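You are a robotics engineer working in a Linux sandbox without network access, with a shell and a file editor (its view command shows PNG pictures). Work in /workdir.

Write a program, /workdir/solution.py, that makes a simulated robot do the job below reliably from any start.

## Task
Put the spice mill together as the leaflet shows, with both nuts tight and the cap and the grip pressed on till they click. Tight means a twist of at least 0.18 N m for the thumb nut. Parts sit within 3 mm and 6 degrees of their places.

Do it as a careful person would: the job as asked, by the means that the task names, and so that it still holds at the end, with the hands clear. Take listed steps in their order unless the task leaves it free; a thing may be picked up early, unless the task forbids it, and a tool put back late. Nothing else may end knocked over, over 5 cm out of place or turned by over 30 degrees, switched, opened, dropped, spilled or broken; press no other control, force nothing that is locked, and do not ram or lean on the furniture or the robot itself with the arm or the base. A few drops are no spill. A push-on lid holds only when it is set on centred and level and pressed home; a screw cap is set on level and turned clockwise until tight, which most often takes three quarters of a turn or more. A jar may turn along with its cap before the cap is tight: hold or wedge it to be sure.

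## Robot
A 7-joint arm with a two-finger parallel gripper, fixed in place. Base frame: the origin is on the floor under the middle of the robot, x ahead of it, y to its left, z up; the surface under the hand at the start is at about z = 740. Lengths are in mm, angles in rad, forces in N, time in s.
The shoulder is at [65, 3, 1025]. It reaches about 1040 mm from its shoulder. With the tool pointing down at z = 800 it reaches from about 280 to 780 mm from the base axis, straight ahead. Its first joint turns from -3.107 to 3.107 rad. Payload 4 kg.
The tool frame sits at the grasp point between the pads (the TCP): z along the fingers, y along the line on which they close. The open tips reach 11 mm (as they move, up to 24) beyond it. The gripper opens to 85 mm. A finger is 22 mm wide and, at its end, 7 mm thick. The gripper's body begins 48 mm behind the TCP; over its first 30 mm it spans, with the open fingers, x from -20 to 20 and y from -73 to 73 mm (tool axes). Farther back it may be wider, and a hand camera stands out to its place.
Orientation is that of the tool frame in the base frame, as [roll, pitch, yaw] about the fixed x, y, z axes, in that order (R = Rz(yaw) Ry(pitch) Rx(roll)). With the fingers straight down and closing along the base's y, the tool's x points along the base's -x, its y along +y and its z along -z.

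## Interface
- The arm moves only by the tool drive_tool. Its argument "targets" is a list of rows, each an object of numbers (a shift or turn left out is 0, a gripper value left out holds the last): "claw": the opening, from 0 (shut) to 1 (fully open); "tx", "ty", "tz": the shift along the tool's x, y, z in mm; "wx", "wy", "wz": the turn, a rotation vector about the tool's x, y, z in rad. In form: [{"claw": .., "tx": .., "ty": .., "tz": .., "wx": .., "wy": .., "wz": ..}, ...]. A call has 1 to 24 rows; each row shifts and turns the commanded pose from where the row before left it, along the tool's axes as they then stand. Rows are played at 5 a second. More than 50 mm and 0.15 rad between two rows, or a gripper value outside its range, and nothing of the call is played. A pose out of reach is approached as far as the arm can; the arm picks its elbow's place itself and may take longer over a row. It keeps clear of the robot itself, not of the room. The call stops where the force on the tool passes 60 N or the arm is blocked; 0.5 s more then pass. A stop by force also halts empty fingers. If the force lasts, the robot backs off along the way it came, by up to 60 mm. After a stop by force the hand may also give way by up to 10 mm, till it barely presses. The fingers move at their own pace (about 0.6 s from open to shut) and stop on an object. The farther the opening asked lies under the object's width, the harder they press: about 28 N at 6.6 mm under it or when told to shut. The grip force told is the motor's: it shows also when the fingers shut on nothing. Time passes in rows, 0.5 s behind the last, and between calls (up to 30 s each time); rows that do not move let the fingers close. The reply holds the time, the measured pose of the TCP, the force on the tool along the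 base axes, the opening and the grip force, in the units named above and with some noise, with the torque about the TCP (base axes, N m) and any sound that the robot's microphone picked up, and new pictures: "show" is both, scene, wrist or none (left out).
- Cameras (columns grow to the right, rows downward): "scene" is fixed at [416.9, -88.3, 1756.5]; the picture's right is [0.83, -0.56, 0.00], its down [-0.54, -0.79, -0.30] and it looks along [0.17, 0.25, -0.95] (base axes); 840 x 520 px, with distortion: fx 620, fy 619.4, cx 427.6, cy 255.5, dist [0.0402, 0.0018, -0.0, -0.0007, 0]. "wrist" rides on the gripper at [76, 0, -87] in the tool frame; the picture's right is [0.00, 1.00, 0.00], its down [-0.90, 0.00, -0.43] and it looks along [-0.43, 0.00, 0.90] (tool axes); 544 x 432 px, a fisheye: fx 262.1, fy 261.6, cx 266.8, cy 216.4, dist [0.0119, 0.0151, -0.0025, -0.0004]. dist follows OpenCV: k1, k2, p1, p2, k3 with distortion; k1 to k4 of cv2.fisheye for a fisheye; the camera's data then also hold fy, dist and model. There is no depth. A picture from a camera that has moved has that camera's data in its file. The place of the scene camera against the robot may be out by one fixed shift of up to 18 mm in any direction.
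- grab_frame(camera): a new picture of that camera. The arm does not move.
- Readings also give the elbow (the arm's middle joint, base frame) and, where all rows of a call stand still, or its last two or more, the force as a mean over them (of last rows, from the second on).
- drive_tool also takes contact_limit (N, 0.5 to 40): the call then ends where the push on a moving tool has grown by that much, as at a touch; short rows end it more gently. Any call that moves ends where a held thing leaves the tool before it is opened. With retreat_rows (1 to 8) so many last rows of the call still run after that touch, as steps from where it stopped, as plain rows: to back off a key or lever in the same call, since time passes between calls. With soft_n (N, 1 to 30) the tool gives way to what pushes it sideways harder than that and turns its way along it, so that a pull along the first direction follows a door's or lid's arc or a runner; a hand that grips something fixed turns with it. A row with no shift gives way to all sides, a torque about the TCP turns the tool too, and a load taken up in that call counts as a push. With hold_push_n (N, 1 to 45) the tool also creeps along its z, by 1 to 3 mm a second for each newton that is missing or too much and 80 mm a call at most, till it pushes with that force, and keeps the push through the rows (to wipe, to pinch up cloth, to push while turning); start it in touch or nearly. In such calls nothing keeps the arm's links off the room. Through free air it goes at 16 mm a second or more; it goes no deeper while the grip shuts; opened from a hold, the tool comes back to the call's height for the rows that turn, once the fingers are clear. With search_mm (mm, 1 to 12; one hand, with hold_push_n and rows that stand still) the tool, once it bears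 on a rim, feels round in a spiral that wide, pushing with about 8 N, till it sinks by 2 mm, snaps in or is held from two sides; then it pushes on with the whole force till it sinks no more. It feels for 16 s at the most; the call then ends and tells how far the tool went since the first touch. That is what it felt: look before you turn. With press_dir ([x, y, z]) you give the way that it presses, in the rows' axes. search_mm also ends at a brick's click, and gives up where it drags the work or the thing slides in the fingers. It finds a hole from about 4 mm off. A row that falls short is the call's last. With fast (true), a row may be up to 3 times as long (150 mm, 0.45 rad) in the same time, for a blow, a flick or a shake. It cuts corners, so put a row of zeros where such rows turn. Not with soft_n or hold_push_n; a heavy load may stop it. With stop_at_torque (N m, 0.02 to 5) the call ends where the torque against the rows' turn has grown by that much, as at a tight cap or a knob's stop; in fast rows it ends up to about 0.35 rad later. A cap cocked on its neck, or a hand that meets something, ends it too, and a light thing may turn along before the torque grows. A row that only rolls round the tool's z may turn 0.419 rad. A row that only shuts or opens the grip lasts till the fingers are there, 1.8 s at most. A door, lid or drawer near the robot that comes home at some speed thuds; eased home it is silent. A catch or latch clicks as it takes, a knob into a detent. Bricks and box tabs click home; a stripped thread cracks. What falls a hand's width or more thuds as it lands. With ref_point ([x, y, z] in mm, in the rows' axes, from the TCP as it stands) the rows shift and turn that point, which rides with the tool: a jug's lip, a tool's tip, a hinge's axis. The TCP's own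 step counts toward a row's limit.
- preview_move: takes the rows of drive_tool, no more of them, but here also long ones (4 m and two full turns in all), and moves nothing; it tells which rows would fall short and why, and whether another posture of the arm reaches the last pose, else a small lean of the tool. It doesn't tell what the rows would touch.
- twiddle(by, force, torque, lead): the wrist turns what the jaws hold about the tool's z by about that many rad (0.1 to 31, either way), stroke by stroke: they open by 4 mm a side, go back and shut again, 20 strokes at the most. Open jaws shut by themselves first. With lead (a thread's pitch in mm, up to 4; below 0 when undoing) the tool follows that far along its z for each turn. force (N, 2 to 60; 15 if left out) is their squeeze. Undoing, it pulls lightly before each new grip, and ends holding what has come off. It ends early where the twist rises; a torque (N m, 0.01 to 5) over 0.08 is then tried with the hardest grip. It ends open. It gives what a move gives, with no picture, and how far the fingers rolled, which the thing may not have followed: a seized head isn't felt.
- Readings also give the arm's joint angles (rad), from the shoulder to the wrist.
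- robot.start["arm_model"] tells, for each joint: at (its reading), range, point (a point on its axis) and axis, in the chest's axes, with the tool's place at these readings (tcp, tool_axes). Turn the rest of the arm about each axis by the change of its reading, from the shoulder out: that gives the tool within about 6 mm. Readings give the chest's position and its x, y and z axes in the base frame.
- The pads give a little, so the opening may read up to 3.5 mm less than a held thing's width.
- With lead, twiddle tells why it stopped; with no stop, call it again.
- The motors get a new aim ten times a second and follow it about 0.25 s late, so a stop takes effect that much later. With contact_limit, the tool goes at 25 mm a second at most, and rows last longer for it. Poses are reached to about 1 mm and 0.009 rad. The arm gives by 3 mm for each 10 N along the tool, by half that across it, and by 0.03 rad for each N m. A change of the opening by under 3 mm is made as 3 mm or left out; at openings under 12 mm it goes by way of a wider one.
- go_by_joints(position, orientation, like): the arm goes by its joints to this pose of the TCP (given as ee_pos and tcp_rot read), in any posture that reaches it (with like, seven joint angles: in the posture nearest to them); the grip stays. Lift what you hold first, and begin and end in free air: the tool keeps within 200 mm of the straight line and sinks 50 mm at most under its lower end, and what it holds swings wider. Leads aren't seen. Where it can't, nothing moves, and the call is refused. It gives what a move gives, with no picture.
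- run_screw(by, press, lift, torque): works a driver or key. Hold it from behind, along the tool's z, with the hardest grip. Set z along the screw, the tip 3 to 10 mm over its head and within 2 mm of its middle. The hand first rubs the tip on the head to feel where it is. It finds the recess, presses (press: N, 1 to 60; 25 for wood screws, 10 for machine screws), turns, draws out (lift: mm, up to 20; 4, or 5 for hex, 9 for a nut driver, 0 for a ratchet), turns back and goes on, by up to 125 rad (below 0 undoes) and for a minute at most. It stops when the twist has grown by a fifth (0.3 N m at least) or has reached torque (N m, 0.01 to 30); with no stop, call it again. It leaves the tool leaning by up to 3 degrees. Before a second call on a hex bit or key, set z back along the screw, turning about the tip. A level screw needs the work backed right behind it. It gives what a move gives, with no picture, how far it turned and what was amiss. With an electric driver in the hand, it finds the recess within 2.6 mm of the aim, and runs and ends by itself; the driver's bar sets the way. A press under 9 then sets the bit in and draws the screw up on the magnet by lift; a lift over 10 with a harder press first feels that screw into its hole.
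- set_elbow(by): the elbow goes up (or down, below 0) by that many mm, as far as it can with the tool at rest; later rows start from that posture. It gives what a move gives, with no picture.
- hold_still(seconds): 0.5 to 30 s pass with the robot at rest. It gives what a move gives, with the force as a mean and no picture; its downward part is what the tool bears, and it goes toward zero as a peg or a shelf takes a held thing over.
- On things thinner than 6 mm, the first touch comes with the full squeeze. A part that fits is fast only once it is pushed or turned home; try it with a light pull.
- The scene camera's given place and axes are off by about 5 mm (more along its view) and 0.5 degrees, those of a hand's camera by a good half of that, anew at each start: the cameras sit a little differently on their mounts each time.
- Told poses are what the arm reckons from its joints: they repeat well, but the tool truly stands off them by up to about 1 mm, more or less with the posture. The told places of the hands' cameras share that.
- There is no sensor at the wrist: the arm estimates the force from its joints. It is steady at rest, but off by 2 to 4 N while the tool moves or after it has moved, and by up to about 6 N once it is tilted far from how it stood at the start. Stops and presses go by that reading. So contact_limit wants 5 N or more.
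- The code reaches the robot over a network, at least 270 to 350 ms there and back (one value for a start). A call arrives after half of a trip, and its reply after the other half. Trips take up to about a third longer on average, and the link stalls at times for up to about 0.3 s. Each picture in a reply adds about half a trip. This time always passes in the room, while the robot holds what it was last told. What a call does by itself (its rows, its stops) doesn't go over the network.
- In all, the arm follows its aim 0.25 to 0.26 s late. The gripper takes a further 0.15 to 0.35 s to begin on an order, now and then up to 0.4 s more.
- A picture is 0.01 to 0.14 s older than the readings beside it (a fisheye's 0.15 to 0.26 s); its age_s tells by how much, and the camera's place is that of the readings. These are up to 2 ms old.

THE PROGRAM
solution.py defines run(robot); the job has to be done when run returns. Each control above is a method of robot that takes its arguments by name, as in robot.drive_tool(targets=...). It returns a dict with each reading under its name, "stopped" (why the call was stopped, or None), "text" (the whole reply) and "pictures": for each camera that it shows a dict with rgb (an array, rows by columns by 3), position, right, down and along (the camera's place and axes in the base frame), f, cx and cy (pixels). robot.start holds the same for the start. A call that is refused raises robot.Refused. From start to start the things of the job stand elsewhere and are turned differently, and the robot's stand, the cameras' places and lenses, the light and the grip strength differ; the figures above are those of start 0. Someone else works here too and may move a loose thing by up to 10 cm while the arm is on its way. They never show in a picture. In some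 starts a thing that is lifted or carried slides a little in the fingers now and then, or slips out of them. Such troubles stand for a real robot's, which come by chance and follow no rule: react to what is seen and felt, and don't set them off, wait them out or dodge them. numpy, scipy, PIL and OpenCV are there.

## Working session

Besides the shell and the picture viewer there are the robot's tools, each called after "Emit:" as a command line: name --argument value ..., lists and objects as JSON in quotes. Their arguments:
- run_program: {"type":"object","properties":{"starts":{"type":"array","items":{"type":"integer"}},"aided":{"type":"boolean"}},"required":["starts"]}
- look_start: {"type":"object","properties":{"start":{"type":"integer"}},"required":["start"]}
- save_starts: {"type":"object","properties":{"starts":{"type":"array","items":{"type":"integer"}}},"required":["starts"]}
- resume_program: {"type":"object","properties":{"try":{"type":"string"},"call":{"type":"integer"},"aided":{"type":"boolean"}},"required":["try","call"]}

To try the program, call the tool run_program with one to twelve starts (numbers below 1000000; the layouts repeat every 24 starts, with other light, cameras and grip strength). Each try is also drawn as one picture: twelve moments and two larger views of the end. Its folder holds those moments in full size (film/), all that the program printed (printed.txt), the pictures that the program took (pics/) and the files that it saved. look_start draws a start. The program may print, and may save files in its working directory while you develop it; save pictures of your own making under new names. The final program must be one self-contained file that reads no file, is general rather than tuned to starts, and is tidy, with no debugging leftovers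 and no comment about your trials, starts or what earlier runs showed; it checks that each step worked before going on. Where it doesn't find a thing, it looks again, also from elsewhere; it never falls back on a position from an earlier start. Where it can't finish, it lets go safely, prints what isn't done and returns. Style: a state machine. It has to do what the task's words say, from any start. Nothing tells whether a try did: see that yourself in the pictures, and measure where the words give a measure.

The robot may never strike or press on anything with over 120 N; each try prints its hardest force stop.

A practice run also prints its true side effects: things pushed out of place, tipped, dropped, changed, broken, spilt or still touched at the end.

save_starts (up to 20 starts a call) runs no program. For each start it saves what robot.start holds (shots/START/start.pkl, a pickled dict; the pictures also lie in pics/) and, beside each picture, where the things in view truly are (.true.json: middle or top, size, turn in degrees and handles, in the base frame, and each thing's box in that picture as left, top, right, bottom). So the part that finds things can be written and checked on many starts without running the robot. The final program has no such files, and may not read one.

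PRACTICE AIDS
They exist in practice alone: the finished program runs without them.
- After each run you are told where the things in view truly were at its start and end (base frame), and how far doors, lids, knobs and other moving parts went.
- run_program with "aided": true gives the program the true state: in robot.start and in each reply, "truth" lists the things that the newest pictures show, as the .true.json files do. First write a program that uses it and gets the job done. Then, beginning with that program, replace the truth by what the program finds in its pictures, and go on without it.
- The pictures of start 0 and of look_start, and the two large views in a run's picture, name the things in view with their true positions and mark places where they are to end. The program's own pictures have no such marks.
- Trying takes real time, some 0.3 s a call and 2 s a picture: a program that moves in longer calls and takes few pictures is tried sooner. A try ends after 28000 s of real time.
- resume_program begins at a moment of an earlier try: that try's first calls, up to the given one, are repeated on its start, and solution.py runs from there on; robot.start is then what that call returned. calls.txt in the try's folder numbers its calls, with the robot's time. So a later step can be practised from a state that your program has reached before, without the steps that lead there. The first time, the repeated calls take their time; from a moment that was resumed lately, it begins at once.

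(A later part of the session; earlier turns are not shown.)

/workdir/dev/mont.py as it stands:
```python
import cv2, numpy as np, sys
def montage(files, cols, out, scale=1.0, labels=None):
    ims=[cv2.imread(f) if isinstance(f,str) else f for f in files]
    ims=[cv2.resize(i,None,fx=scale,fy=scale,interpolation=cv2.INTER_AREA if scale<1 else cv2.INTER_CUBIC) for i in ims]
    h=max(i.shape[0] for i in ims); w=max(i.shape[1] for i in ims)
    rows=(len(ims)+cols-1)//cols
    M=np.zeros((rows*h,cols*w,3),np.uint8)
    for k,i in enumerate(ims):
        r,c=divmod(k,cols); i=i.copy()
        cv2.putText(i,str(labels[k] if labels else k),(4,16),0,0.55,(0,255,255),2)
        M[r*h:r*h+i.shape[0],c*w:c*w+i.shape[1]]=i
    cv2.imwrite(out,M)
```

View /workdir/dev/m2.png

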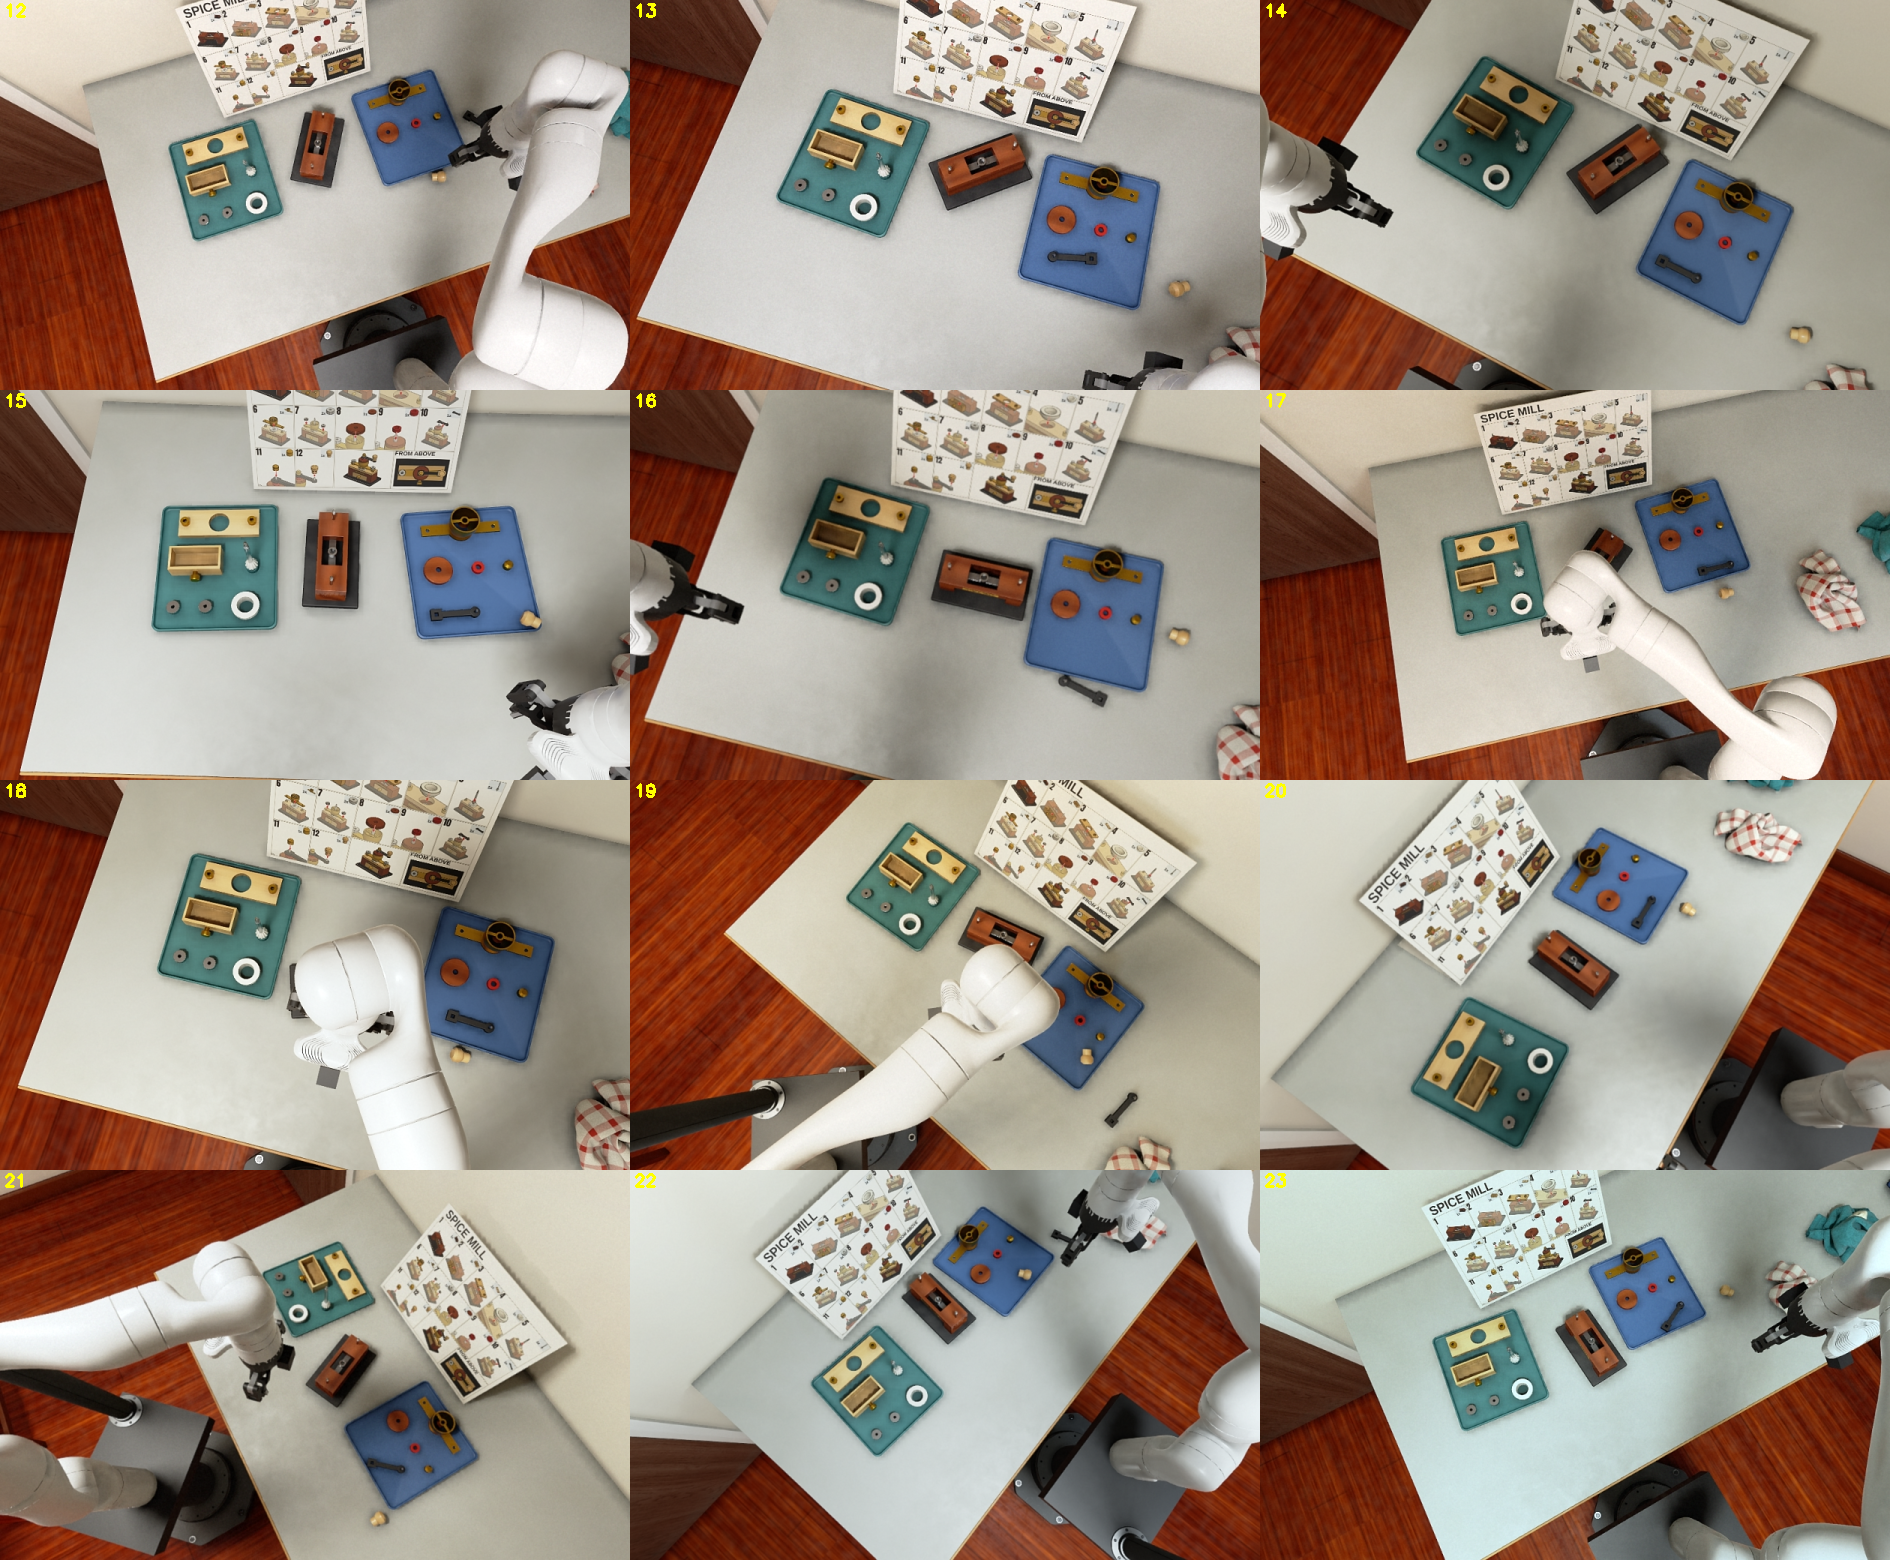

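```bash
cd /workdir/dev; cat > base.py <<'E'
import math, time
import numpy as np, cv2
from scipy.spatial.transform import Rotation as Rot

def unit(v):
    v=np.asarray(v,float); return v/np.linalg.norm(v)
def Rz(a): return Rot.from_rotvec([0,0,a]).as_matrix()
def Ry(a): return Rot.from_rotvec([0,a,0]).as_matrix()
def Rx(a): return Rot.from_rotvec([a,0,0]).as_matrix()
DOWN=np.diag([-1.,1.,-1.])
def down(yaw): return Rz(yaw)@DOWN
CAMP=np.array([76.,0,-87]); CAMR=np.array([[0,1,0],[-0.902,0,-0.4315],[-0.4315,0,0.902]]).T
class Cam:
    def __init__(s,p):
        s.rgb=p.get('rgb'); s.pos=np.array(p['position'],float)
        R=np.array([p['right'],p['down'],p['along']],float).T
        u,_,vt=np.linalg.svd(R); s.R=u@vt
        s.f=p['f']; s.fy=p.get('fy',p['f']); s.cx=p['cx']; s.cy=p['cy']; s.d=np.array(p['dist'],float); s.fish=p['model']=='fisheye'
        s.K=np.array([[s.f,0,s.cx],[0,s.fy,s.cy],[0,0,1]])
    def proj(s,P):
        q=(np.asarray(P,float)-s.pos)@s.R
        x,y,z=q[...,0],q[...,1],q[...,2]
        if s.fish:
            r=np.hypot(x,y)+1e-12; t=np.arctan2(r,z); t2=t*t
            td=t*(1+t2*(s.d[0]+t2*(s.d[1]+t2*(s.d[2]+t2*s.d[3]))))
            a,b=x/r*td,y/r*td
        else:
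            x=x/z;y=y/z;r2=x*x+y*y;k1,k2,p1,p2,k3=s.d
            g=1+r2*(k1+r2*(k2+r2*k3))
            a=x*g+2*p1*x*y+p2*(r2+2*x*x); b=y*g+p1*(r2+2*y*y)+2*p2*x*y
        return np.stack([a*s.f+s.cx,b*s.fy+s.cy],-1)
    def ray(s,uv):
        uv=np.asarray(uv,float); a=(uv[...,0]-s.cx)/s.f; b=(uv[...,1]-s.cy)/s.fy
        if s.fish:
            td=np.hypot(a,b)+1e-12; t=td.copy()
            for _ in range(8):
                t2=t*t; t=td/(1+t2*(s.d[0]+t2*(s.d[1]+t2*(s.d[2]+t2*s.d[3]))))
            q=np.stack([a/td*np.sin(t),b/td*np.sin(t),np.cos(t)],-1)
        else:
            p=cv2.undistortPoints(uv.reshape(-1,1,2),s.K,s.d).reshape(uv.shape)
            q=np.concatenate([p,np.ones(p.shape[:-1]+(1,))],-1); q/=np.linalg.norm(q,axis=-1,keepdims=True)
        return q@s.R.T
    def onz(s,uv,z):
        r=s.ray(uv); return s.pos+r*((z-s.pos[2])/r[...,2])[...,None]
def pose(r): return np.array(r['ee_pos'],float), Rot.from_euler('xyz',r['tcp_rot']).as_matrix()
class Arm:
    def __init__(s,robot):
        s.robot=robot; s.r=robot.start; s.p,s.R=pose(s.r)
    def rows(s,p,R,step=48,turn=0.145,frm=None):
        p0,R0=frm if frm else (s.p,s.R)
        w=Rot.from_matrix(R0.T@R).as_rotvec(); d=np.asarray(p,float)-p0
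        n=max(1,int(math.ceil(max(np.linalg.norm(d)/step,np.linalg.norm(w)/turn))))
        out=[];Rc=R0
        for i in range(n):
            t=Rc.T@d/n; out.append(dict(tx=t[0],ty=t[1],tz=t[2],wx=w[0]/n,wy=w[1]/n,wz=w[2]/n)); Rc=Rc@Rot.from_rotvec(w/n).as_matrix()
        return [{k:float(v) for k,v in o.items()} for o in out]
    def play(s,rows,**kw):
        show=kw.pop('show',None)
        for i in range(0,len(rows),24):
            k=dict(kw)
            if show and i+24>=len(rows): k['show']=show
            s.r=s.robot.drive_tool(targets=rows[i:i+24],**k)
            if s.r['stopped']: break
        s.p,s.R=pose(s.r); return s.r
    def go(s,p,R=None,step=48,claw=None,still=0,**kw):
        R=s.R if R is None else R
        rows=s.rows(p,R,step)+[{'tx':0.0} for _ in range(still)]
        if claw is not None: rows[0]['claw']=claw
        r=s.play(rows,**kw)
        print('go',np.round(p,1),'->',r['ee_pos'],'rot err %.4f'%np.linalg.norm(Rot.from_matrix(R.T@s.R).as_rotvec()),r['stopped'],r['ft_force'],r['opening'],'t',r['time_s'])
        return r
def cam_pose(campos,along,right):
    a=unit(along); r=unit(np.asarray(right,float)-a*np.dot(a,right)); d=np.cross(a,r)
    R=np.array([r,d,a]).T@CAMR.T
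    u,_,vt=np.linalg.svd(R); R=u@vt
    return np.asarray(campos,float)-R@CAMP,R
E
python3 -c "
from base import *
import pickle
s=pickle.load(open('../shots/0/start.pkl','rb'))
c=Cam(s['pictures']['scene'])
A=c.onz(np.array([[500,138],[650,328.]]),740); print(A, np.linalg.norm(A[0]-A[1]))
for z in (800,850,880,900,920,950):
    B=c.onz(np.array([[603,3],[810,227.]]),z); print(B.round(), np.linalg.norm(B[0]-B[1]))
"
```

```text
[[ 830.27586861  286.30251781  740.        ]
 [ 828.3142679  -135.07063415  740.        ]] 421.3777178053709
[[1123.  380.  800.]
 [1123. -148.  800.]] 528.1095312323112
[[1086.  356.  850.]
 [1087. -145.  850.]] 500.503178318965
[[1064.  341.  880.]
 [1064. -143.  880.]] 483.9393665709574
[[1049.  331.  900.]
 [1050. -142.  900.]] 472.89682540561887
[[1034.  321.  920.]
 [1035. -140.  920.]] 461.8542842402805
[[1012.  307.  950.]
 [1013. -139.  950.]] 445.2904724922728
```

```bash
cd /workdir/dev; cat > mk.sh <<'E'
#!/bin/bash
cat "$@" > ../solution.py
E
chmod +x mk.sh; cat > e1.py <<'E'
def run(robot):
    a=Arm(robot)
    up=unit([0.53,0,0.85]); n=unit([-0.85,0,0.53])
    for k,(h,al,dist) in enumerate([(225,[0.85,0,-0.53],165),(135,[0.8,0,-0.6],170),(50,[0.62,0,-0.78],185)]):
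        ys=[240,160,76,-8,-90]
        for y in (ys if k%2==0 else ys[::-1]):
            P=np.array([830,y,740])+up*h
            p,R=cam_pose(P-unit(al)*dist+np.array([0,0,0]),al,[0,1,0])
            a.go(p,R,still=2,show='wrist')
    print(a.r['text'])
    a.go([600,0,1050],DOWN)
    a.go([350,-350,1050],DOWN,show='scene')
E
./mk.sh base.py e1.py
```

```text
(no output)
```

Emit:
run_program --starts '[0]' --aided true

```text
start 0: the program ran to its end; ended at 33 s after 17 calls; force stops 0; side effects: none; picture: runs/003_start0/film.png
truly, at the start (base frame, mm): spice mill body middle [618.0, 80.0, 792.0], turned -61.0 degrees; spice catcher middle [668.0, 382.0, 762.0], turned -93.0 degrees; mill deck middle [762.0, 337.0, 756.0], turned -93.0 degrees; grinding ring middle [578.0, 286.0, 755.0], turned -93.0 degrees; grinding spindle middle [662.0, 272.0, 805.0], turned -93.0 degrees; brass hopper middle [754.0, -172.0, 767.0], turned -92.0 degrees; hopper cover middle [665.0, -109.0, 750.0], turned -92.0 degrees; red collar middle [663.0, -189.0, 750.0], turned -92.0 degrees; crank arm middle [571.0, -194.0, 756.0], turned -62.0 degrees; thumb nut middle [585.0, 426.0, 752.0], turned -93.0 degrees; thumb nut middle [582.0, 364.0, 752.0], turned -93.0 degrees; spindle cap middle [661.0, -249.0, 753.0], turned -92.0 degrees; crank grip middle [491.0, -104.0, 753.0], turned 49.0 degrees; blue mill tray middle [662.0, -169.0, 746.0], turned -92.0 degrees
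truly, at the end (base frame, mm): spice mill body middle [618.0, 80.0, 792.0], turned -61.0 degrees; spice catcher middle [668.0, 382.0, 762.0], turned -93.0 degrees; mill deck middle [762.0, 337.0, 756.0], turned -93.0 degrees; grinding ring middle [578.0, 286.0, 755.0], turned -93.0 degrees; grinding spindle middle [662.0, 272.0, 805.0], turned -93.0 degrees; brass hopper middle [754.0, -172.0, 767.0], turned -92.0 degrees; hopper cover middle [665.0, -109.0, 750.0], turned -92.0 degrees; red collar middle [663.0, -189.0, 750.0], turned -92.0 degrees; crank arm middle [571.0, -194.0, 756.0], turned -62.0 degrees; thumb nut middle [585.0, 426.0, 752.0], turned -93.0 degrees; thumb nut middle [582.0, 364.0, 752.0], turned -93.0 degrees; spindle cap middle [661.0, -249.0, 753.0], turned -92.0 degrees; crank grip middle [491.0, -104.0, 753.0], turned 49.0 degrees; tea towel middle [442.0, -499.0, 764.0], its own corners [[556.0, -515.0, 741.0], [463.0, -470.0, 741.0], [323.0, -545.0, 741.0], [390.0, -458.0, 741.0]], 19% lying open
go [919.9 240.  985.7] -> [805.2, 170.0, 1007.9] rot err 0.1412 None [0.6, 1.1, -1.0] 85.3 t 3.7
go [919.9 160.  985.7] -> [809.4, 168.2, 1008.0] rot err 0.1293 None [0.3, -0.3, -0.2] 85.3 t 5.0
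go [919.9  76.  985.7] -> [891.1, 97.6, 990.1] rot err 0.0319 None [1.3, 2.8, -0.3] 85.3 t 6.9
go [919.9  -8.  985.7] -> [919.9, -8.4, 985.9] rot err 0.0038 None [1.8, 2.2, 0.9] 85.3 t 8.9
go [919.9 -90.  985.7] -> [918.6, -68.4, 985.7] rot err 0.0071 None [1.3, 0.5, 1.1] 85.3 t 10.9
go [873.1 -90.  914.6] -> [873.0, -90.4, 913.9] rot err 0.0026 None [0.9, 0.9, -0.3] 85.3 t 12.8
go [873.1  -8.  914.6] -> [873.1, -7.2, 915.3] rot err 0.0024 None [2.4, 0.9, -1.2] 85.3 t 14.6
go [873.1  76.  914.6] -> [872.8, 75.5, 914.2] rot err 0.0021 None [0.7, 1.8, -0.9] 85.3 t 16.4
go [873.1 160.  914.6] -> [872.7, 141.8, 914.2] rot err 0.0021 None [2.3, 1.3, 0.3] 85.3 t 17.7
go [873.1 240.  914.6] -> [872.4, 143.7, 914.5] rot err 0.0019 None [2.2, 0.2, -0.5] 85.3 t 19.0
go [834.9 240.  859.4] -> [871.3, 144.9, 913.1] rot err 0.2566 None [0.7, 0.7, -1.0] 85.3 t 20.2
go [834.9 160.  859.4] -> [869.1, 144.8, 911.1] rot err 0.2497 None [2.3, 0.1, 0.4] 85.3 t 21.4
go [834.9  76.  859.4] -> [834.6, 76.1, 859.3] rot err 0.0051 None [1.0, 0.4, -1.4] 85.3 t 23.1
go [834.9  -8.  859.4] -> [834.3, -7.9, 859.2] rot err 0.0058 None [1.0, 0.3, -0.2] 85.3 t 25.1
go [834.9 -90.  859.4] -> [835.0, -90.3, 859.9] rot err 0.0024 None [1.0, 1.3, -0.4] 85.3 t 26.9
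time_s: 26.9
ee_pos: [835.0, -90.3, 859.9]
tcp_rot: [3.142, 0.227, 3.14]
ft_force: [1.0, 1.3, -0.4]
mean force: [0.73, 0.85, -0.35]
moment: [-0.09, 0.37, 0.01]
opening: 85.3
grip_force: 0.1
joint angles: [2.831, -1.398, 1.559, 0.384, 1.534, 1.508, 3.061]
elbow: [456.8, -115.0, 1103.1]
joints allow a turn about the tool's z of: [6.109, 0.0]
chest position: [-0.0, -0.1, 1024.7]
chest axes: [[1.0, -0.0001, 0.0], [0.0001, 1.0, 0.0], [0.0, 0.0, 1.0]]
go [ 600    0 1050] -> [599.8, 0.2, 1049.4] rot err 0.0051 None [0.8, 1.6, -0.8] 85.3 t 29.5
go [ 350 -350 1050] -> [350.6, -349.2, 1050.7] rot err 0.0026 None [2.0, 1.1, -2.1] 85.3 t 32.9
```

```bash
cd /workdir; ls runs/003_start0 runs/003_start0/pics | head -60; cat runs/003_start0/calls.txt | head -5 | cut -c1-300; cd dev; python3 -c "
from mont import *
import glob
fs=sorted(glob.glob('../runs/003_start0/pics/*wrist.png'))
montage([cv2.rotate(cv2.imread(f),cv2.ROTATE_180) for f in fs],4,'m1.png',0.9)
"
```

```text
runs/003_start0:
calls.txt
film
film.png
pics
printed.txt
solution.py

runs/003_start0/pics:
000_scene.json
000_scene.png
000_wrist.json
000_wrist.png
001_wrist.json
001_wrist.png
002_wrist.json
002_wrist.png
003_wrist.json
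003_wrist.png
005_wrist.json
005_wrist.png
006_wrist.json
006_wrist.png
007_wrist.json
007_wrist.png
009_wrist.json
009_wrist.png
010_wrist.json
010_wrist.png
011_wrist.json
011_wrist.png
012_wrist.json
012_wrist.png
014_wrist.json
014_wrist.png
015_wrist.json
015_wrist.png
016_wrist.json
016_wrist.png
017_wrist.json
017_wrist.png
019_wrist.json
019_wrist.png
021_scene.json
021_scene.png
1 3.7 s drive_tool
2 5.0 s drive_tool
3 6.9 s drive_tool
4 8.9 s drive_tool
5 10.9 s drive_tool
```

View /workdir/dev/m1.png

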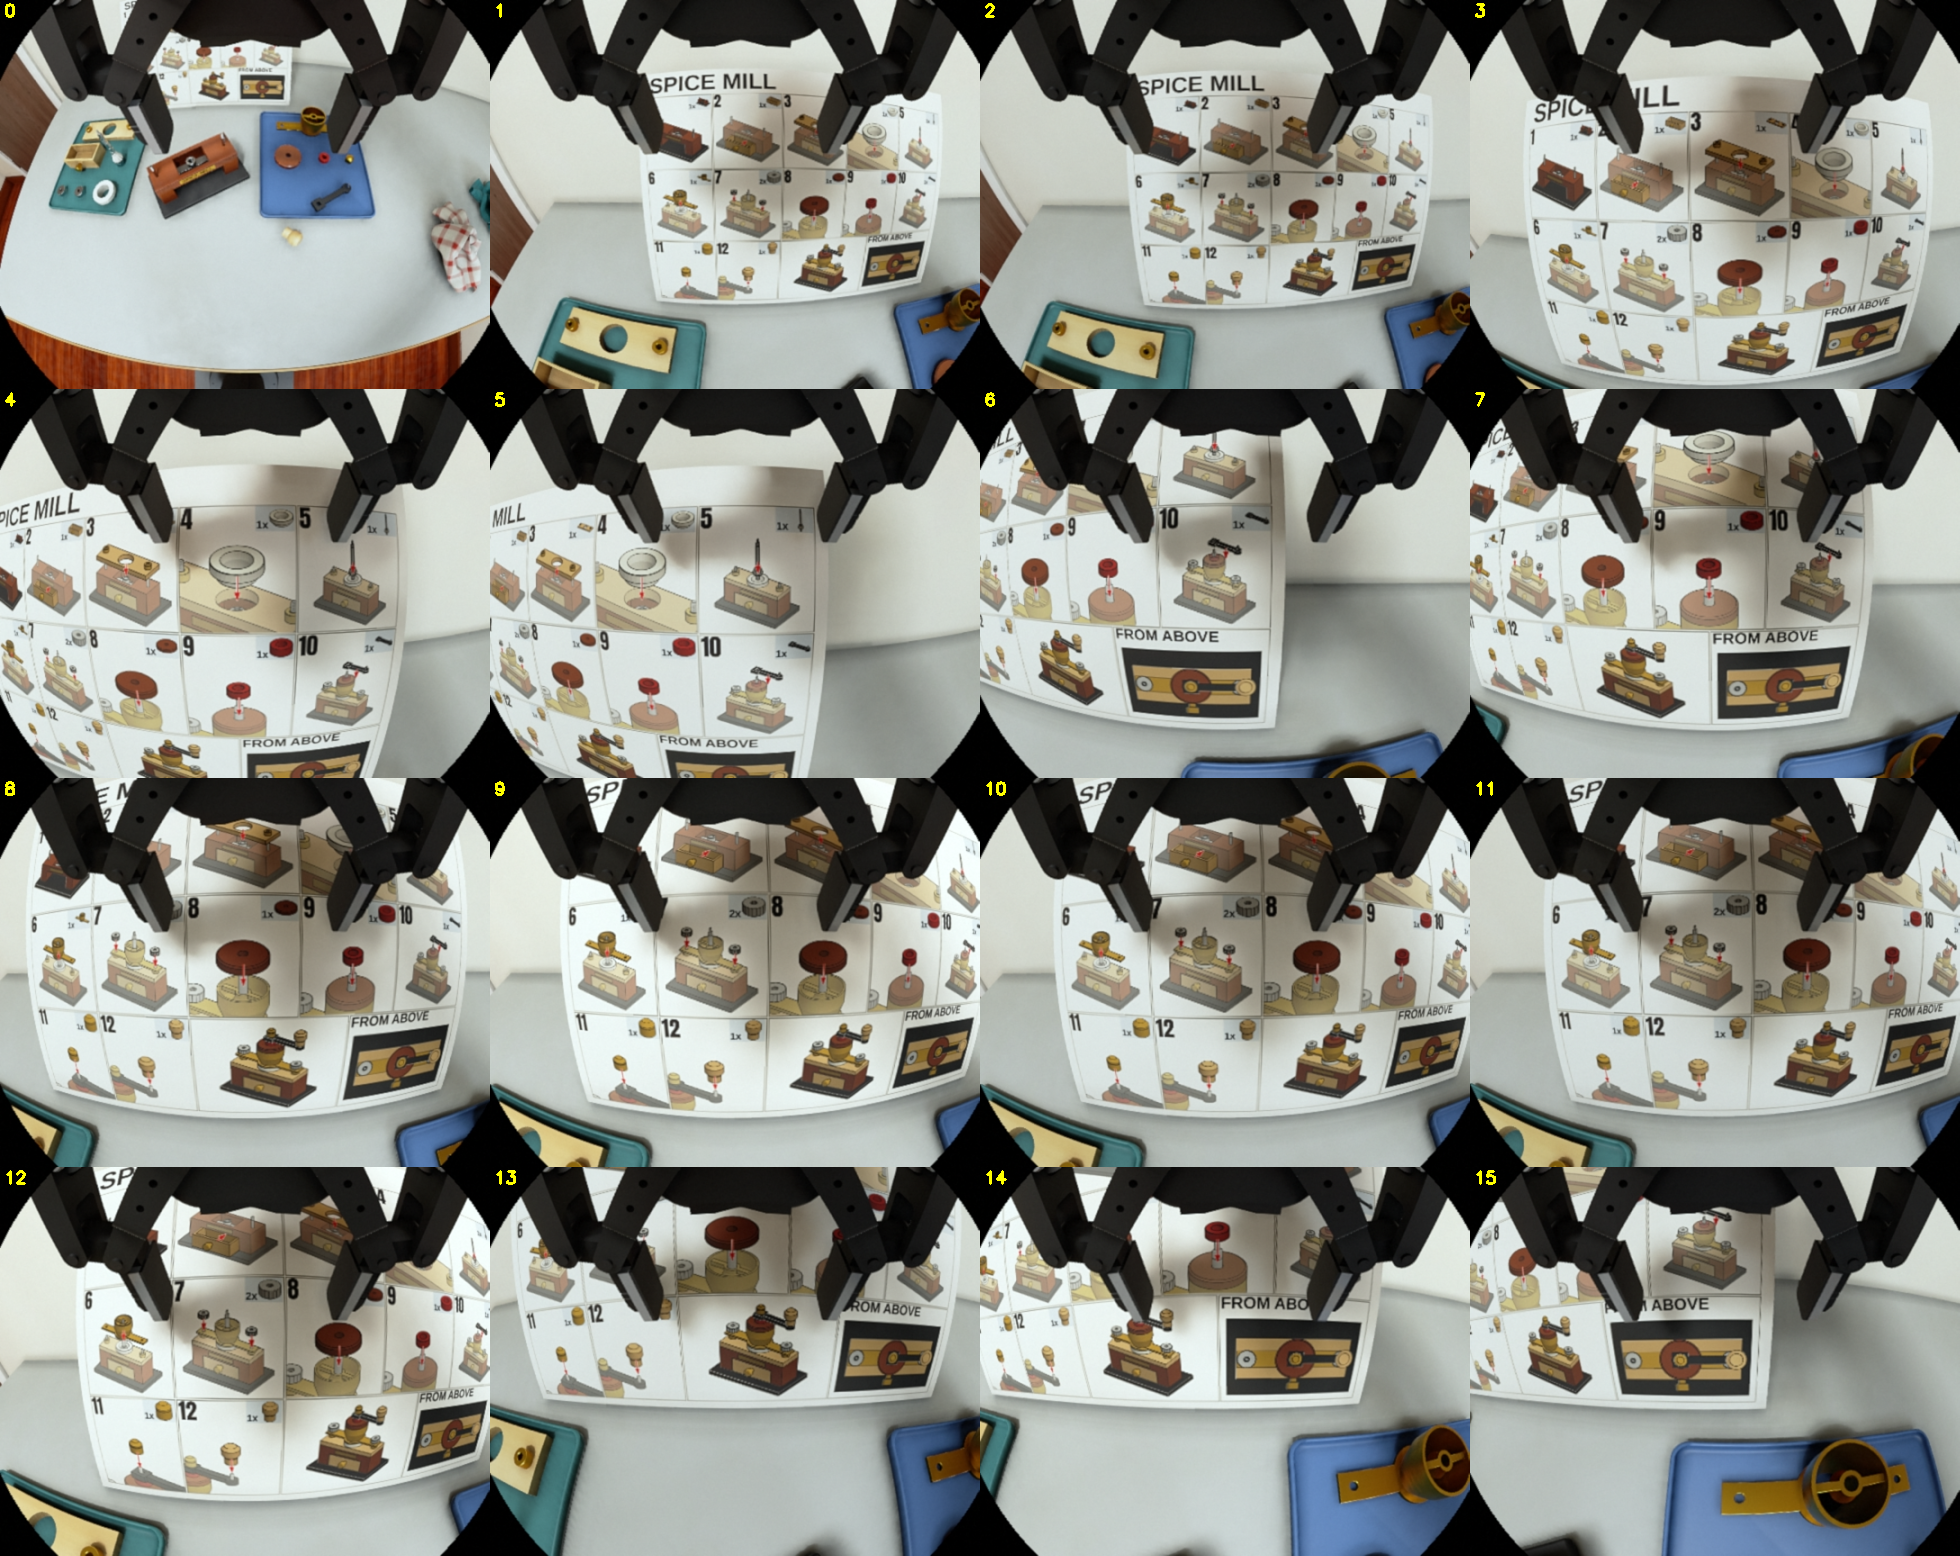

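```bash
cd /workdir/dev; python3 -c "
from mont import *
import glob
fs=sorted(glob.glob('../runs/003_start0/pics/*wrist.png'))
I=[cv2.rotate(cv2.imread(f),cv2.ROTATE_180) for f in fs]
def cr(k,x,y,s=130):
    x=int(x/0.9); y=int(y/0.9); return cv2.resize(I[k][y-s//2:y+s//2,x-s//2:x+s//2],(480,480),interpolation=cv2.INTER_LANCZOS4)
L=[cr(3,1565-1470,180,90),cr(10,1210-980,845-778),cr(3,1742-1470,172,120),cr(5,645-490,580-389),cr(5,755-490,580-389),cr(12,128,1345-1167,110),cr(12,226,1345-1167),cr(8,244,965-778),cr(7,1708-1470,585-389),cr(6,1215-980,578-389),cr(12,180,1455-1167,190),cr(13,760-490,1345-1167),cr(15,1688-1470,1350-1167,170)]
montage(L,4,'m1.png',1,[1,2,3,4,5,6,7,8,9,10,11,'done','above'])
"
```

```text
(no output)
```

View /workdir/dev/m1.png

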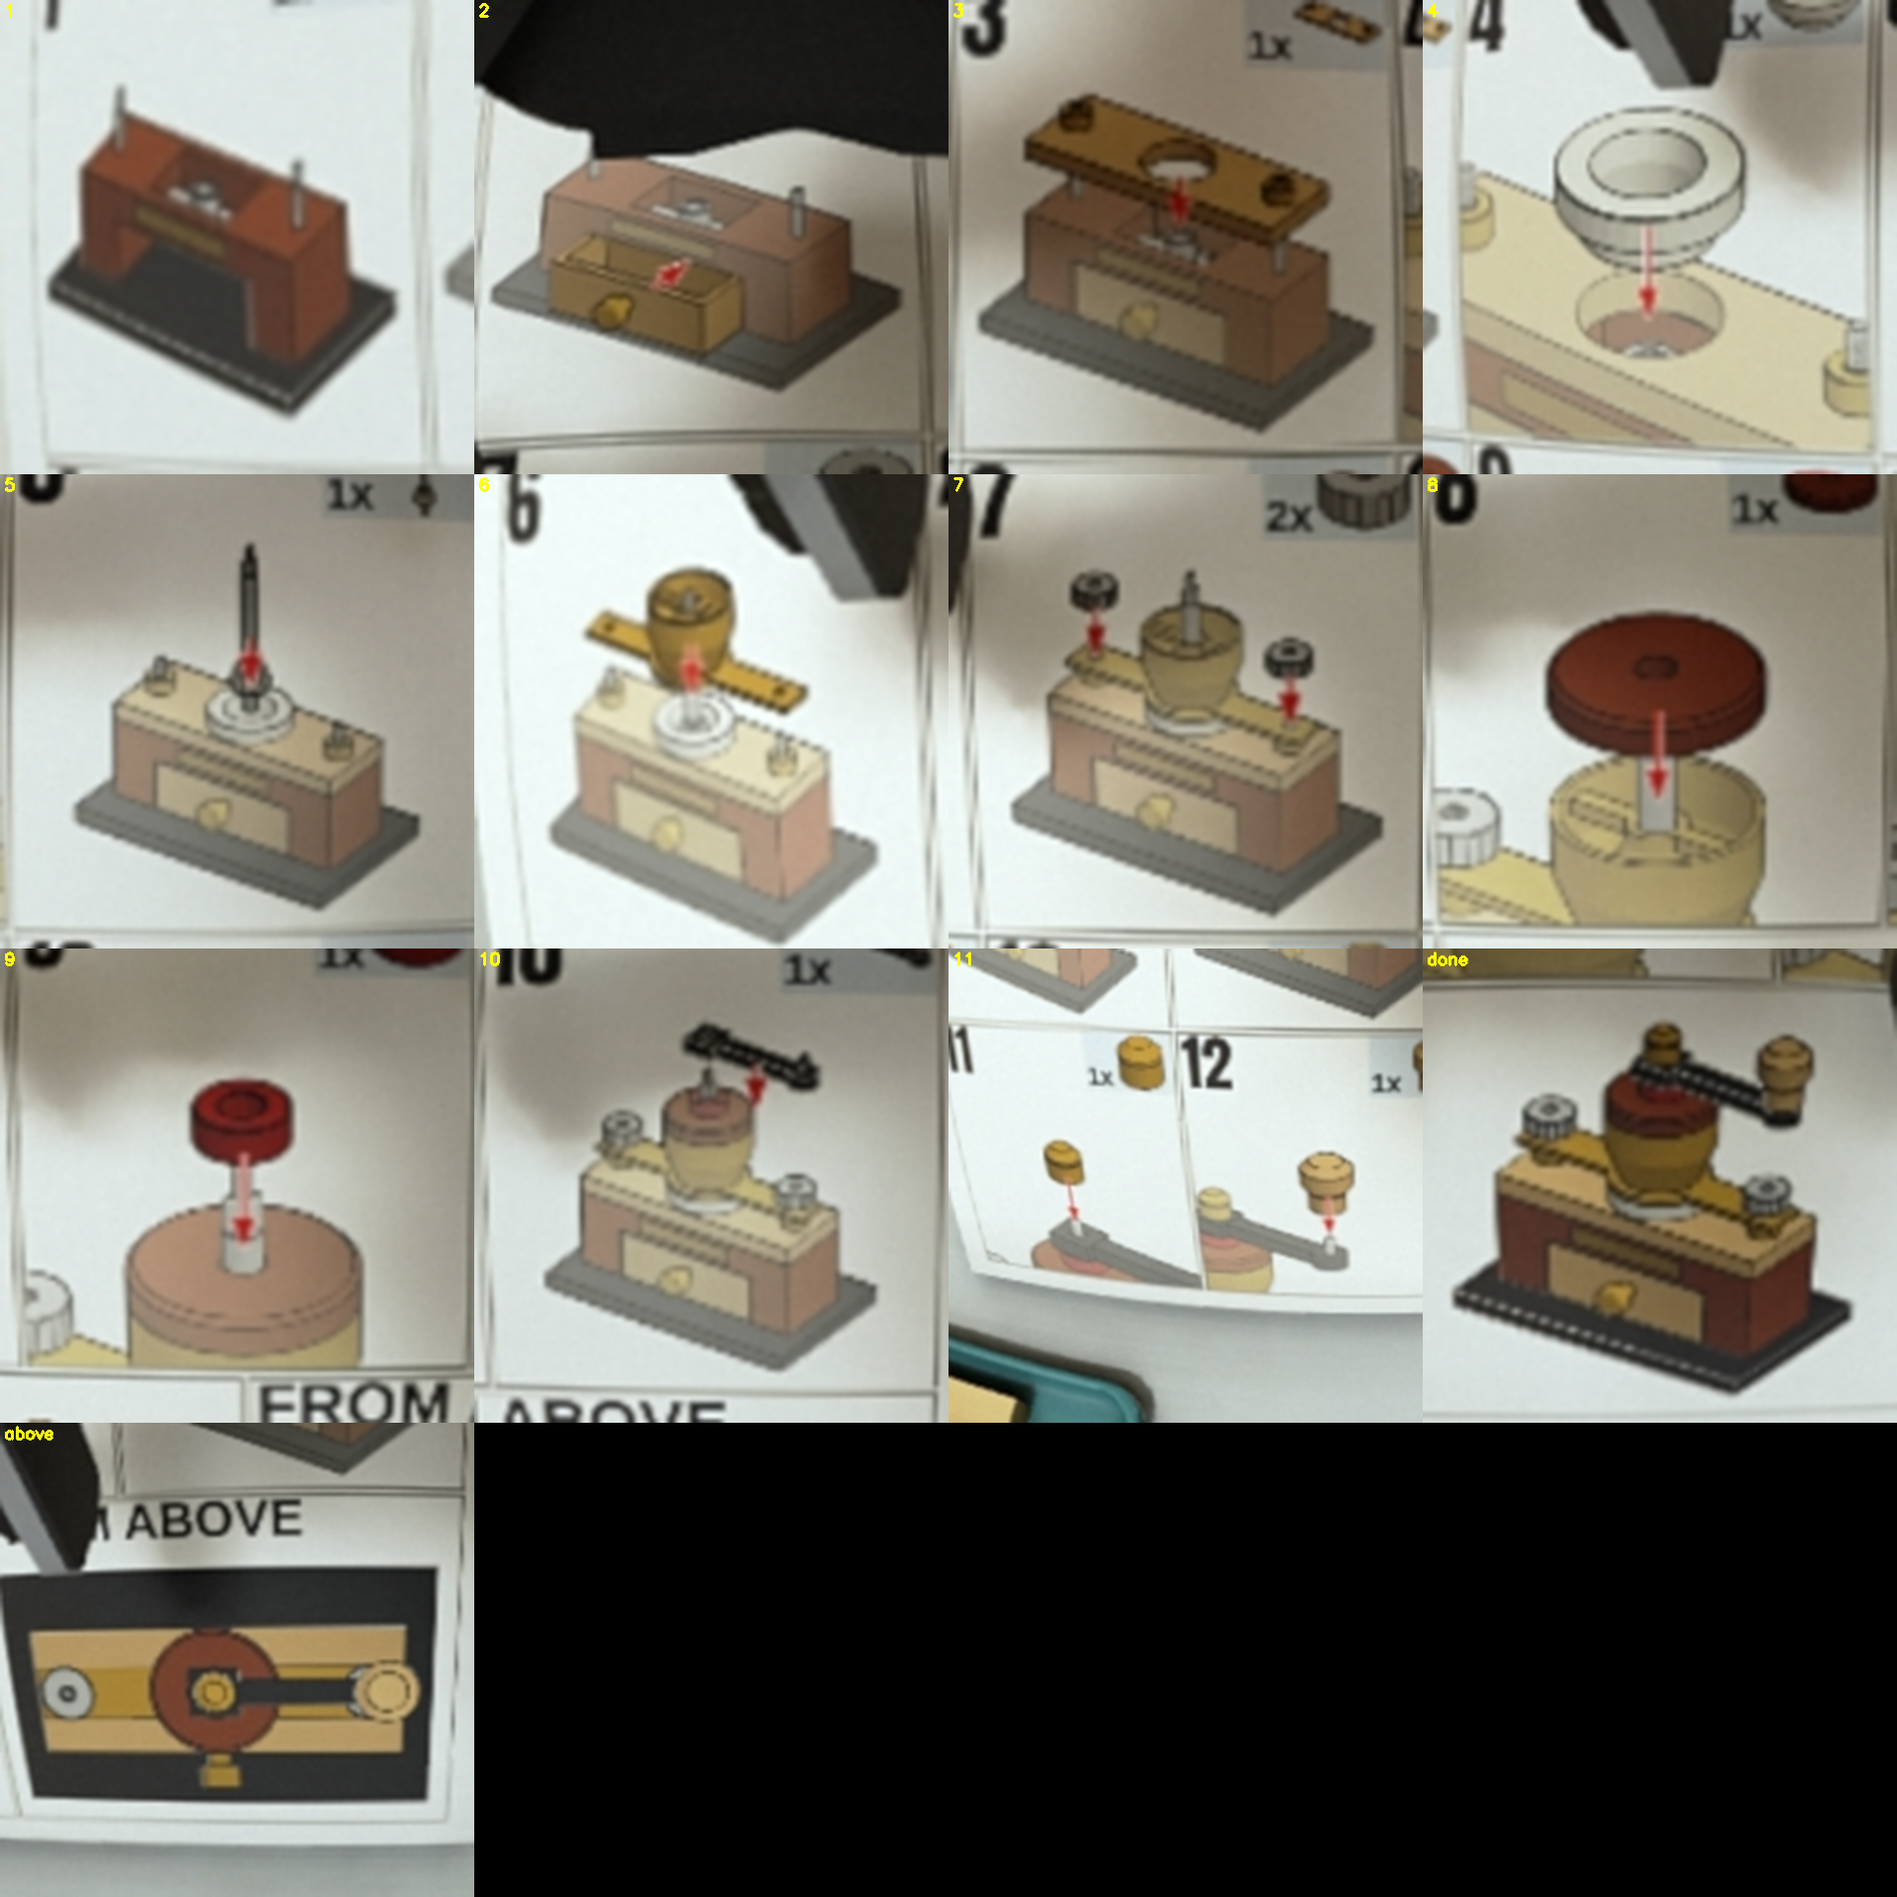

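```bash
cd /workdir/dev; cat >> base.py <<'E'
class Kin:
    def __init__(s,start):
        m=start['arm_model']; s.at=np.array(m['at']); s.rng=np.array(m['range'])
        C=np.array(start['chest axes'],float).T; c=np.array(start['chest position'],float)
        s.pt=np.array(m['point'])@C.T+c; s.ax=np.array(m['axis'])@C.T; s.ax/=np.linalg.norm(s.ax,axis=1,keepdims=True)
        s.tcp=C@np.array(m['tcp'])+c
        u,_,vt=np.linalg.svd(C@np.array(m['tool_axes']).T); s.R=u@vt
    def fk(s,q):
        R=np.eye(3); t=np.zeros(3); P=[];A=[]
        for i in range(7):
            P.append(R@s.pt[i]+t); A.append(R@s.ax[i])
            Ri=cv2.Rodrigues(s.ax[i]*(q[i]-s.at[i]))[0]
            t=t+R@(s.pt[i]-Ri@s.pt[i]); R=R@Ri
        return R@s.tcp+t,R@s.R,np.array(P),np.array(A)
    def ik(s,p,R,q,free=(0,1,3,4,5,6),it=60):
        q=np.array(q,float); free=list(free)
        for _ in range(it):
            pp,RR,P,A=s.fk(q)
            e=np.r_[(p-pp)/300,cv2.Rodrigues(R@RR.T)[0].ravel()]
            if np.linalg.norm(e)<1e-4: break
            J=np.r_[np.cross(A,pp-P).T/300,A.T][:,free]
            dq=J.T@np.linalg.solve(J@J.T+1e-3*np.eye(6),e)
            q[free]+=dq*min(1,0.4/np.abs(dq).max())
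        return q,np.linalg.norm(e)
E
python3 -c "
from base import *
import pickle
np.set_printoptions(precision=2,suppress=True,linewidth=160)
for i in range(24):
    s=pickle.load(open('../shots/%d/start.pkl'%i,'rb'))
    k=Kin(s); w=s['pictures']['wrist']; c=s['pictures']['scene']
    p,R=pose(s)
    print(i,s['ee_pos'],s['tcp_rot'],np.array(s['joint angles']),k.pt[0],'wcam',R.T@(w['position']-p),w['f'],w['rgb'].shape[:2],c['position'],c['f'],c['rgb'].shape[:2])
print(k.fk(np.zeros(7)))
for yaw in (0,1.5,3.1,-1.5):
    print(yaw,k.ik(np.array([600,0,850.]),down(yaw),[0,0.5,0,1.5,0,1.1,0]))
"
```

```text
0 [459.2, -28.0, 1075.9] [3.142, 0.002, -3.142] [ 2.15 -0.75  1.39  1.55  0.74  1.71  2.45] [ 60.    -0.08 896.3 ] wcam [ 75.53   0.43 -86.85] 262.1 (432, 544) [ 416.9  -88.3 1756.5] 620.0 (520, 840)
1 [396.7, 179.7, 1079.5] [3.14, 0.0, -3.138] [-0.04  0.23 -0.67  1.54  0.14  1.42  2.51] [ 60.1   0.1 896.3] wcam [ 75.4   -0.19 -86.9 ] 262.1 (432, 544) [-192.2  503.4 1547.6] 560.5 (520, 840)
2 [489.4, 128.3, 1004.6] [3.14, 0.001, -3.142] [-0.24  0.49 -0.82  1.52  0.37  1.29  2.52] [ 60.1    0.22 896.5 ] wcam [ 75.81   1.01 -86.77] 262.1 (432, 544) [ 421.2   80.3 1779.6] 607.9 (520, 840)
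3 [443.4, 281.4, 1051.9] [3.14, 0.0, -3.141] [ 0.52  0.41 -0.17  1.32  0.07  1.41  2.45] [ 60.     0.02 896.3 ] wcam [ 76.    -0.92 -86.8 ] 262.1 (432, 544) [ 422.4  -51.  1767.3] 670.8 (520, 840)
4 [453.6, 276.4, 1008.6] [3.141, -0.002, 3.138] [ 0.37  0.47 -0.38  1.4   0.17  1.3   2.38] [ 60.2   0.  896.4] wcam [ 76.48   0.98 -86.65] 262.1 (432, 544) [ 400.2  -78.  1791.7] 696.3 (520, 840)
5 [416.0, -196.6, 1100.8] [3.14, 0.002, -3.142] [-0.22  0.23  0.38  1.44 -0.09  1.5  -2.54] [ 60.1   -0.08 896.4 ] wcam [ 76.03  -0.79 -86.75] 262.1 (432, 544) [ 408.8 -269.2 1762.4] 601.2 (520, 840)
6 [468.3, 80.2, 1014.3] [-3.141, 0.002, -3.141] [-0.45  0.44 -0.94  1.6   0.36  1.29  2.6 ] [ 60.1    0.02 896.5 ] wcam [ 77.13  -0.41 -87.15] 262.1 (432, 544) [ 229.5   43.2 2130.2] 700.9 (520, 840)
7 [456.9, -294.0, 1031.0] [-3.141, -0.002, -3.14] [-0.38  0.47  0.43  1.32 -0.19  1.39 -2.34] [ 60.1   -0.08 896.2 ] wcam [ 76.48  -1.23 -86.75] 262.1 (432, 544) [ 334.2   81.1 1729.5] 591.5 (520, 840)
8 [523.5, 147.0, 1082.0] [-3.142, 0.0, 3.142] [-0.12  0.53 -0.78  1.19  0.36  1.56  2.56] [ 60.     0.02 896.3 ] wcam [ 76.2   -0.73 -86.8 ] 262.1 (432, 544) [ 201.5  104.5 2084.2] 700.9 (520, 840)
9 [317.8, -332.2, 1100.1] [3.14, 0.0, -3.142] [-0.61  0.26  0.41  1.4  -0.1   1.51 -2.12] [ 60.    -0.11 896.3 ] wcam [ 77.8   -0.49 -87.  ] 262.1 (432, 544) [ 325.9 -305.4 1755.1] 690.1 (520, 840)
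10 [321.3, -329.1, 1063.7] [-3.141, 0.0, -3.14] [-0.89  0.27  0.02  1.49 -0.01  1.39 -2.23] [ 60.     0.02 896.5 ] wcam [ 75.6   -0.63 -86.6 ] 262.1 (432, 544) [ 399.7 -238.1 1794. ] 517.3 (520, 840)
11 [283.2, -327.0, 1017.7] [3.142, 0.0, 3.142] [-0.92  0.24  0.07  1.68 -0.02  1.23 -2.15] [ 60.     0.12 896.4 ] wcam [ 77.   -0.1 -86.7] 262.1 (432, 544) [ 377.6 -340.  1818.9] 537.6 (520, 840)
12 [484.5, -246.4, 999.6] [3.141, 0.0, -3.141] [-0.21  0.49  0.5   1.41 -0.24  1.3  -2.41] [ 59.9   0.  896.3] wcam [ 76.1  -0.4 -86.9] 262.1 (432, 544) [ 373.7  131.1 1795.6] 542.1 (520, 840)
13 [361.7, -215.5, 1000.8] [3.14, -0.001, 3.14] [-0.28  0.2   0.42  1.8  -0.09  1.16 -2.42] [ 60.     0.02 896.4 ] wcam [ 77.09   0.72 -86.92] 262.1 (432, 544) [ 341.2   35.6 1800.8] 700.9 (520, 840)
14 [398.2, 317.5, 1098.3] [3.14, 0.0, -3.14] [ 0.74  0.36 -0.01  1.24  0.    1.54  2.39] [ 60.     0.12 896.6 ] wcam [ 75.7   -0.64 -86.6 ] 262.1 (432, 544) [ 398.   -28.  1828.6] 700.9 (520, 840)
15 [455.2, 60.5, 1029.9] [3.141, -0.002, 3.141] [-0.61  0.45 -1.12  1.61  0.41  1.35  2.58] [ 60.   -0.1 896.3] wcam [ 76.57  -0.59 -86.75] 262.1 (432, 544) [ 217.3  215.1 1739. ] 700.9 (520, 840)
16 [446.6, 271.5, 1091.5] [3.141, 0.0, 3.141] [ 0.46  0.4  -0.24  1.22  0.09  1.53  2.46] [ 59.9    0.02 896.3 ] wcam [ 75.5    0.21 -86.8 ] 262.1 (432, 544) [ 381.4  -93.5 1793.1] 700.9 (520, 840)
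17 [433.4, 153.2, 1103.9] [3.141, 0.002, -3.14] [-0.37  0.41 -1.16  1.4   0.38  1.57  2.39] [ 60.1    0.12 896.5 ] wcam [ 75.82   0.87 -87.05] 262.1 (432, 544) [ 271.5  177.4 2106.3] 700.9 (520, 840)
18 [496.1, 60.8, 1058.0] [3.141, 0.0, -3.142] [-0.53  0.53 -1.1   1.41  0.47  1.49  2.58] [ 59.7    0.12 896.4 ] wcam [ 76.9    0.82 -86.9 ] 262.1 (432, 544) [ 411.9   69.2 1792.9] 688.5 (520, 840)
19 [456.5, 294.4, 1055.4] [-3.142, 0.0, -3.142] [ 0.58  0.45 -0.1   1.25  0.04  1.45  2.47] [ 60.    0.1 896.3] wcam [ 76.6   0.2 -86.6] 262.1 (432, 544) [ 391.6  231.7 1822.7] 582.2 (520, 840)
20 [304.9, 345.0, 1104.2] [-3.142, 0.0, -3.138] [ 0.96  0.26  0.02  1.36 -0.01  1.51  2.2 ] [ 60.     0.02 896.4 ] wcam [ 76.2    0.71 -86.7 ] 262.1 (432, 544) [ 412.7  303.8 1748.4] 597.7 (520, 840)
21 [349.8, 305.2, 1057.6] [3.141, 0.002, -3.141] [ 0.75  0.27 -0.08  1.5   0.02  1.37  2.31] [ 60.    0.  896.5] wcam [ 77.33   0.8  -86.95] 262.1 (432, 544) [ 509.   116.2 1749.8] 497.4 (520, 840)
22 [473.0, -222.5, 1011.1] [3.142, 0.0, -3.14] [-0.14  0.43  0.54  1.46 -0.23  1.3  -2.44] [ 59.9   -0.08 896.2 ] wcam [ 76.8   -0.41 -86.7 ] 262.1 (432, 544) [ 412.9  290.3 1750.9] 504.8 (520, 840)
23 [365.4, -301.8, 1048.9] [-3.141, 0.0, -3.14] [-0.75  0.29  0.04  1.5  -0.01  1.35 -2.34] [ 59.9    0.22 896.5 ] wcam [ 75.5   -0.33 -86.7 ] 262.1 (432, 544) [ 342.3  140.5 1766. ] 520.6 (520, 840)
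(array([  59.82,    1.61, 2069.52]), array([[-1.,  0., -0.],
       [-0., -1., -0.],
       [-0., -0.,  1.]]), array([[  59.9 ,    0.22,  896.5 ],
       [  59.87,   -5.15, 1024.9 ],
       [  59.91,  -11.56, 1235.3 ],
       [  59.9 ,   -5.16, 1445.66],
       [  59.88,    1.22, 1654.13],
       [  59.84,    1.36, 1760.02],
       [  59.83,    1.6 , 1927.52]]), array([[ 0.,  0.,  1.],
       [-0.,  1.,  0.],
       [-0.,  0., -1.],
       [-0.,  1., -0.],
       [ 0.,  0., -1.],
       [-0.,  1., -0.],
       [ 0.,  0., -1.]]))
0 (array([-0.  ,  0.73,  0.  ,  1.44, -0.  ,  0.97,  3.14]), np.float64(4.782751433418505e-06))
1.5 (array([-0.  ,  0.73,  0.  ,  1.44, -0.  ,  0.97, -1.64]), np.float64(9.050755537612997e-05))
3.1 (array([-0.  ,  0.73,  0.  ,  1.44, -0.  ,  0.97, -0.04]), np.float64(2.160609061781121e-06))
-1.5 (array([-0.  ,  0.73,  0.  ,  1.44, -0.  ,  0.97,  1.64]), np.float64(1.7234002334839447e-07))
```

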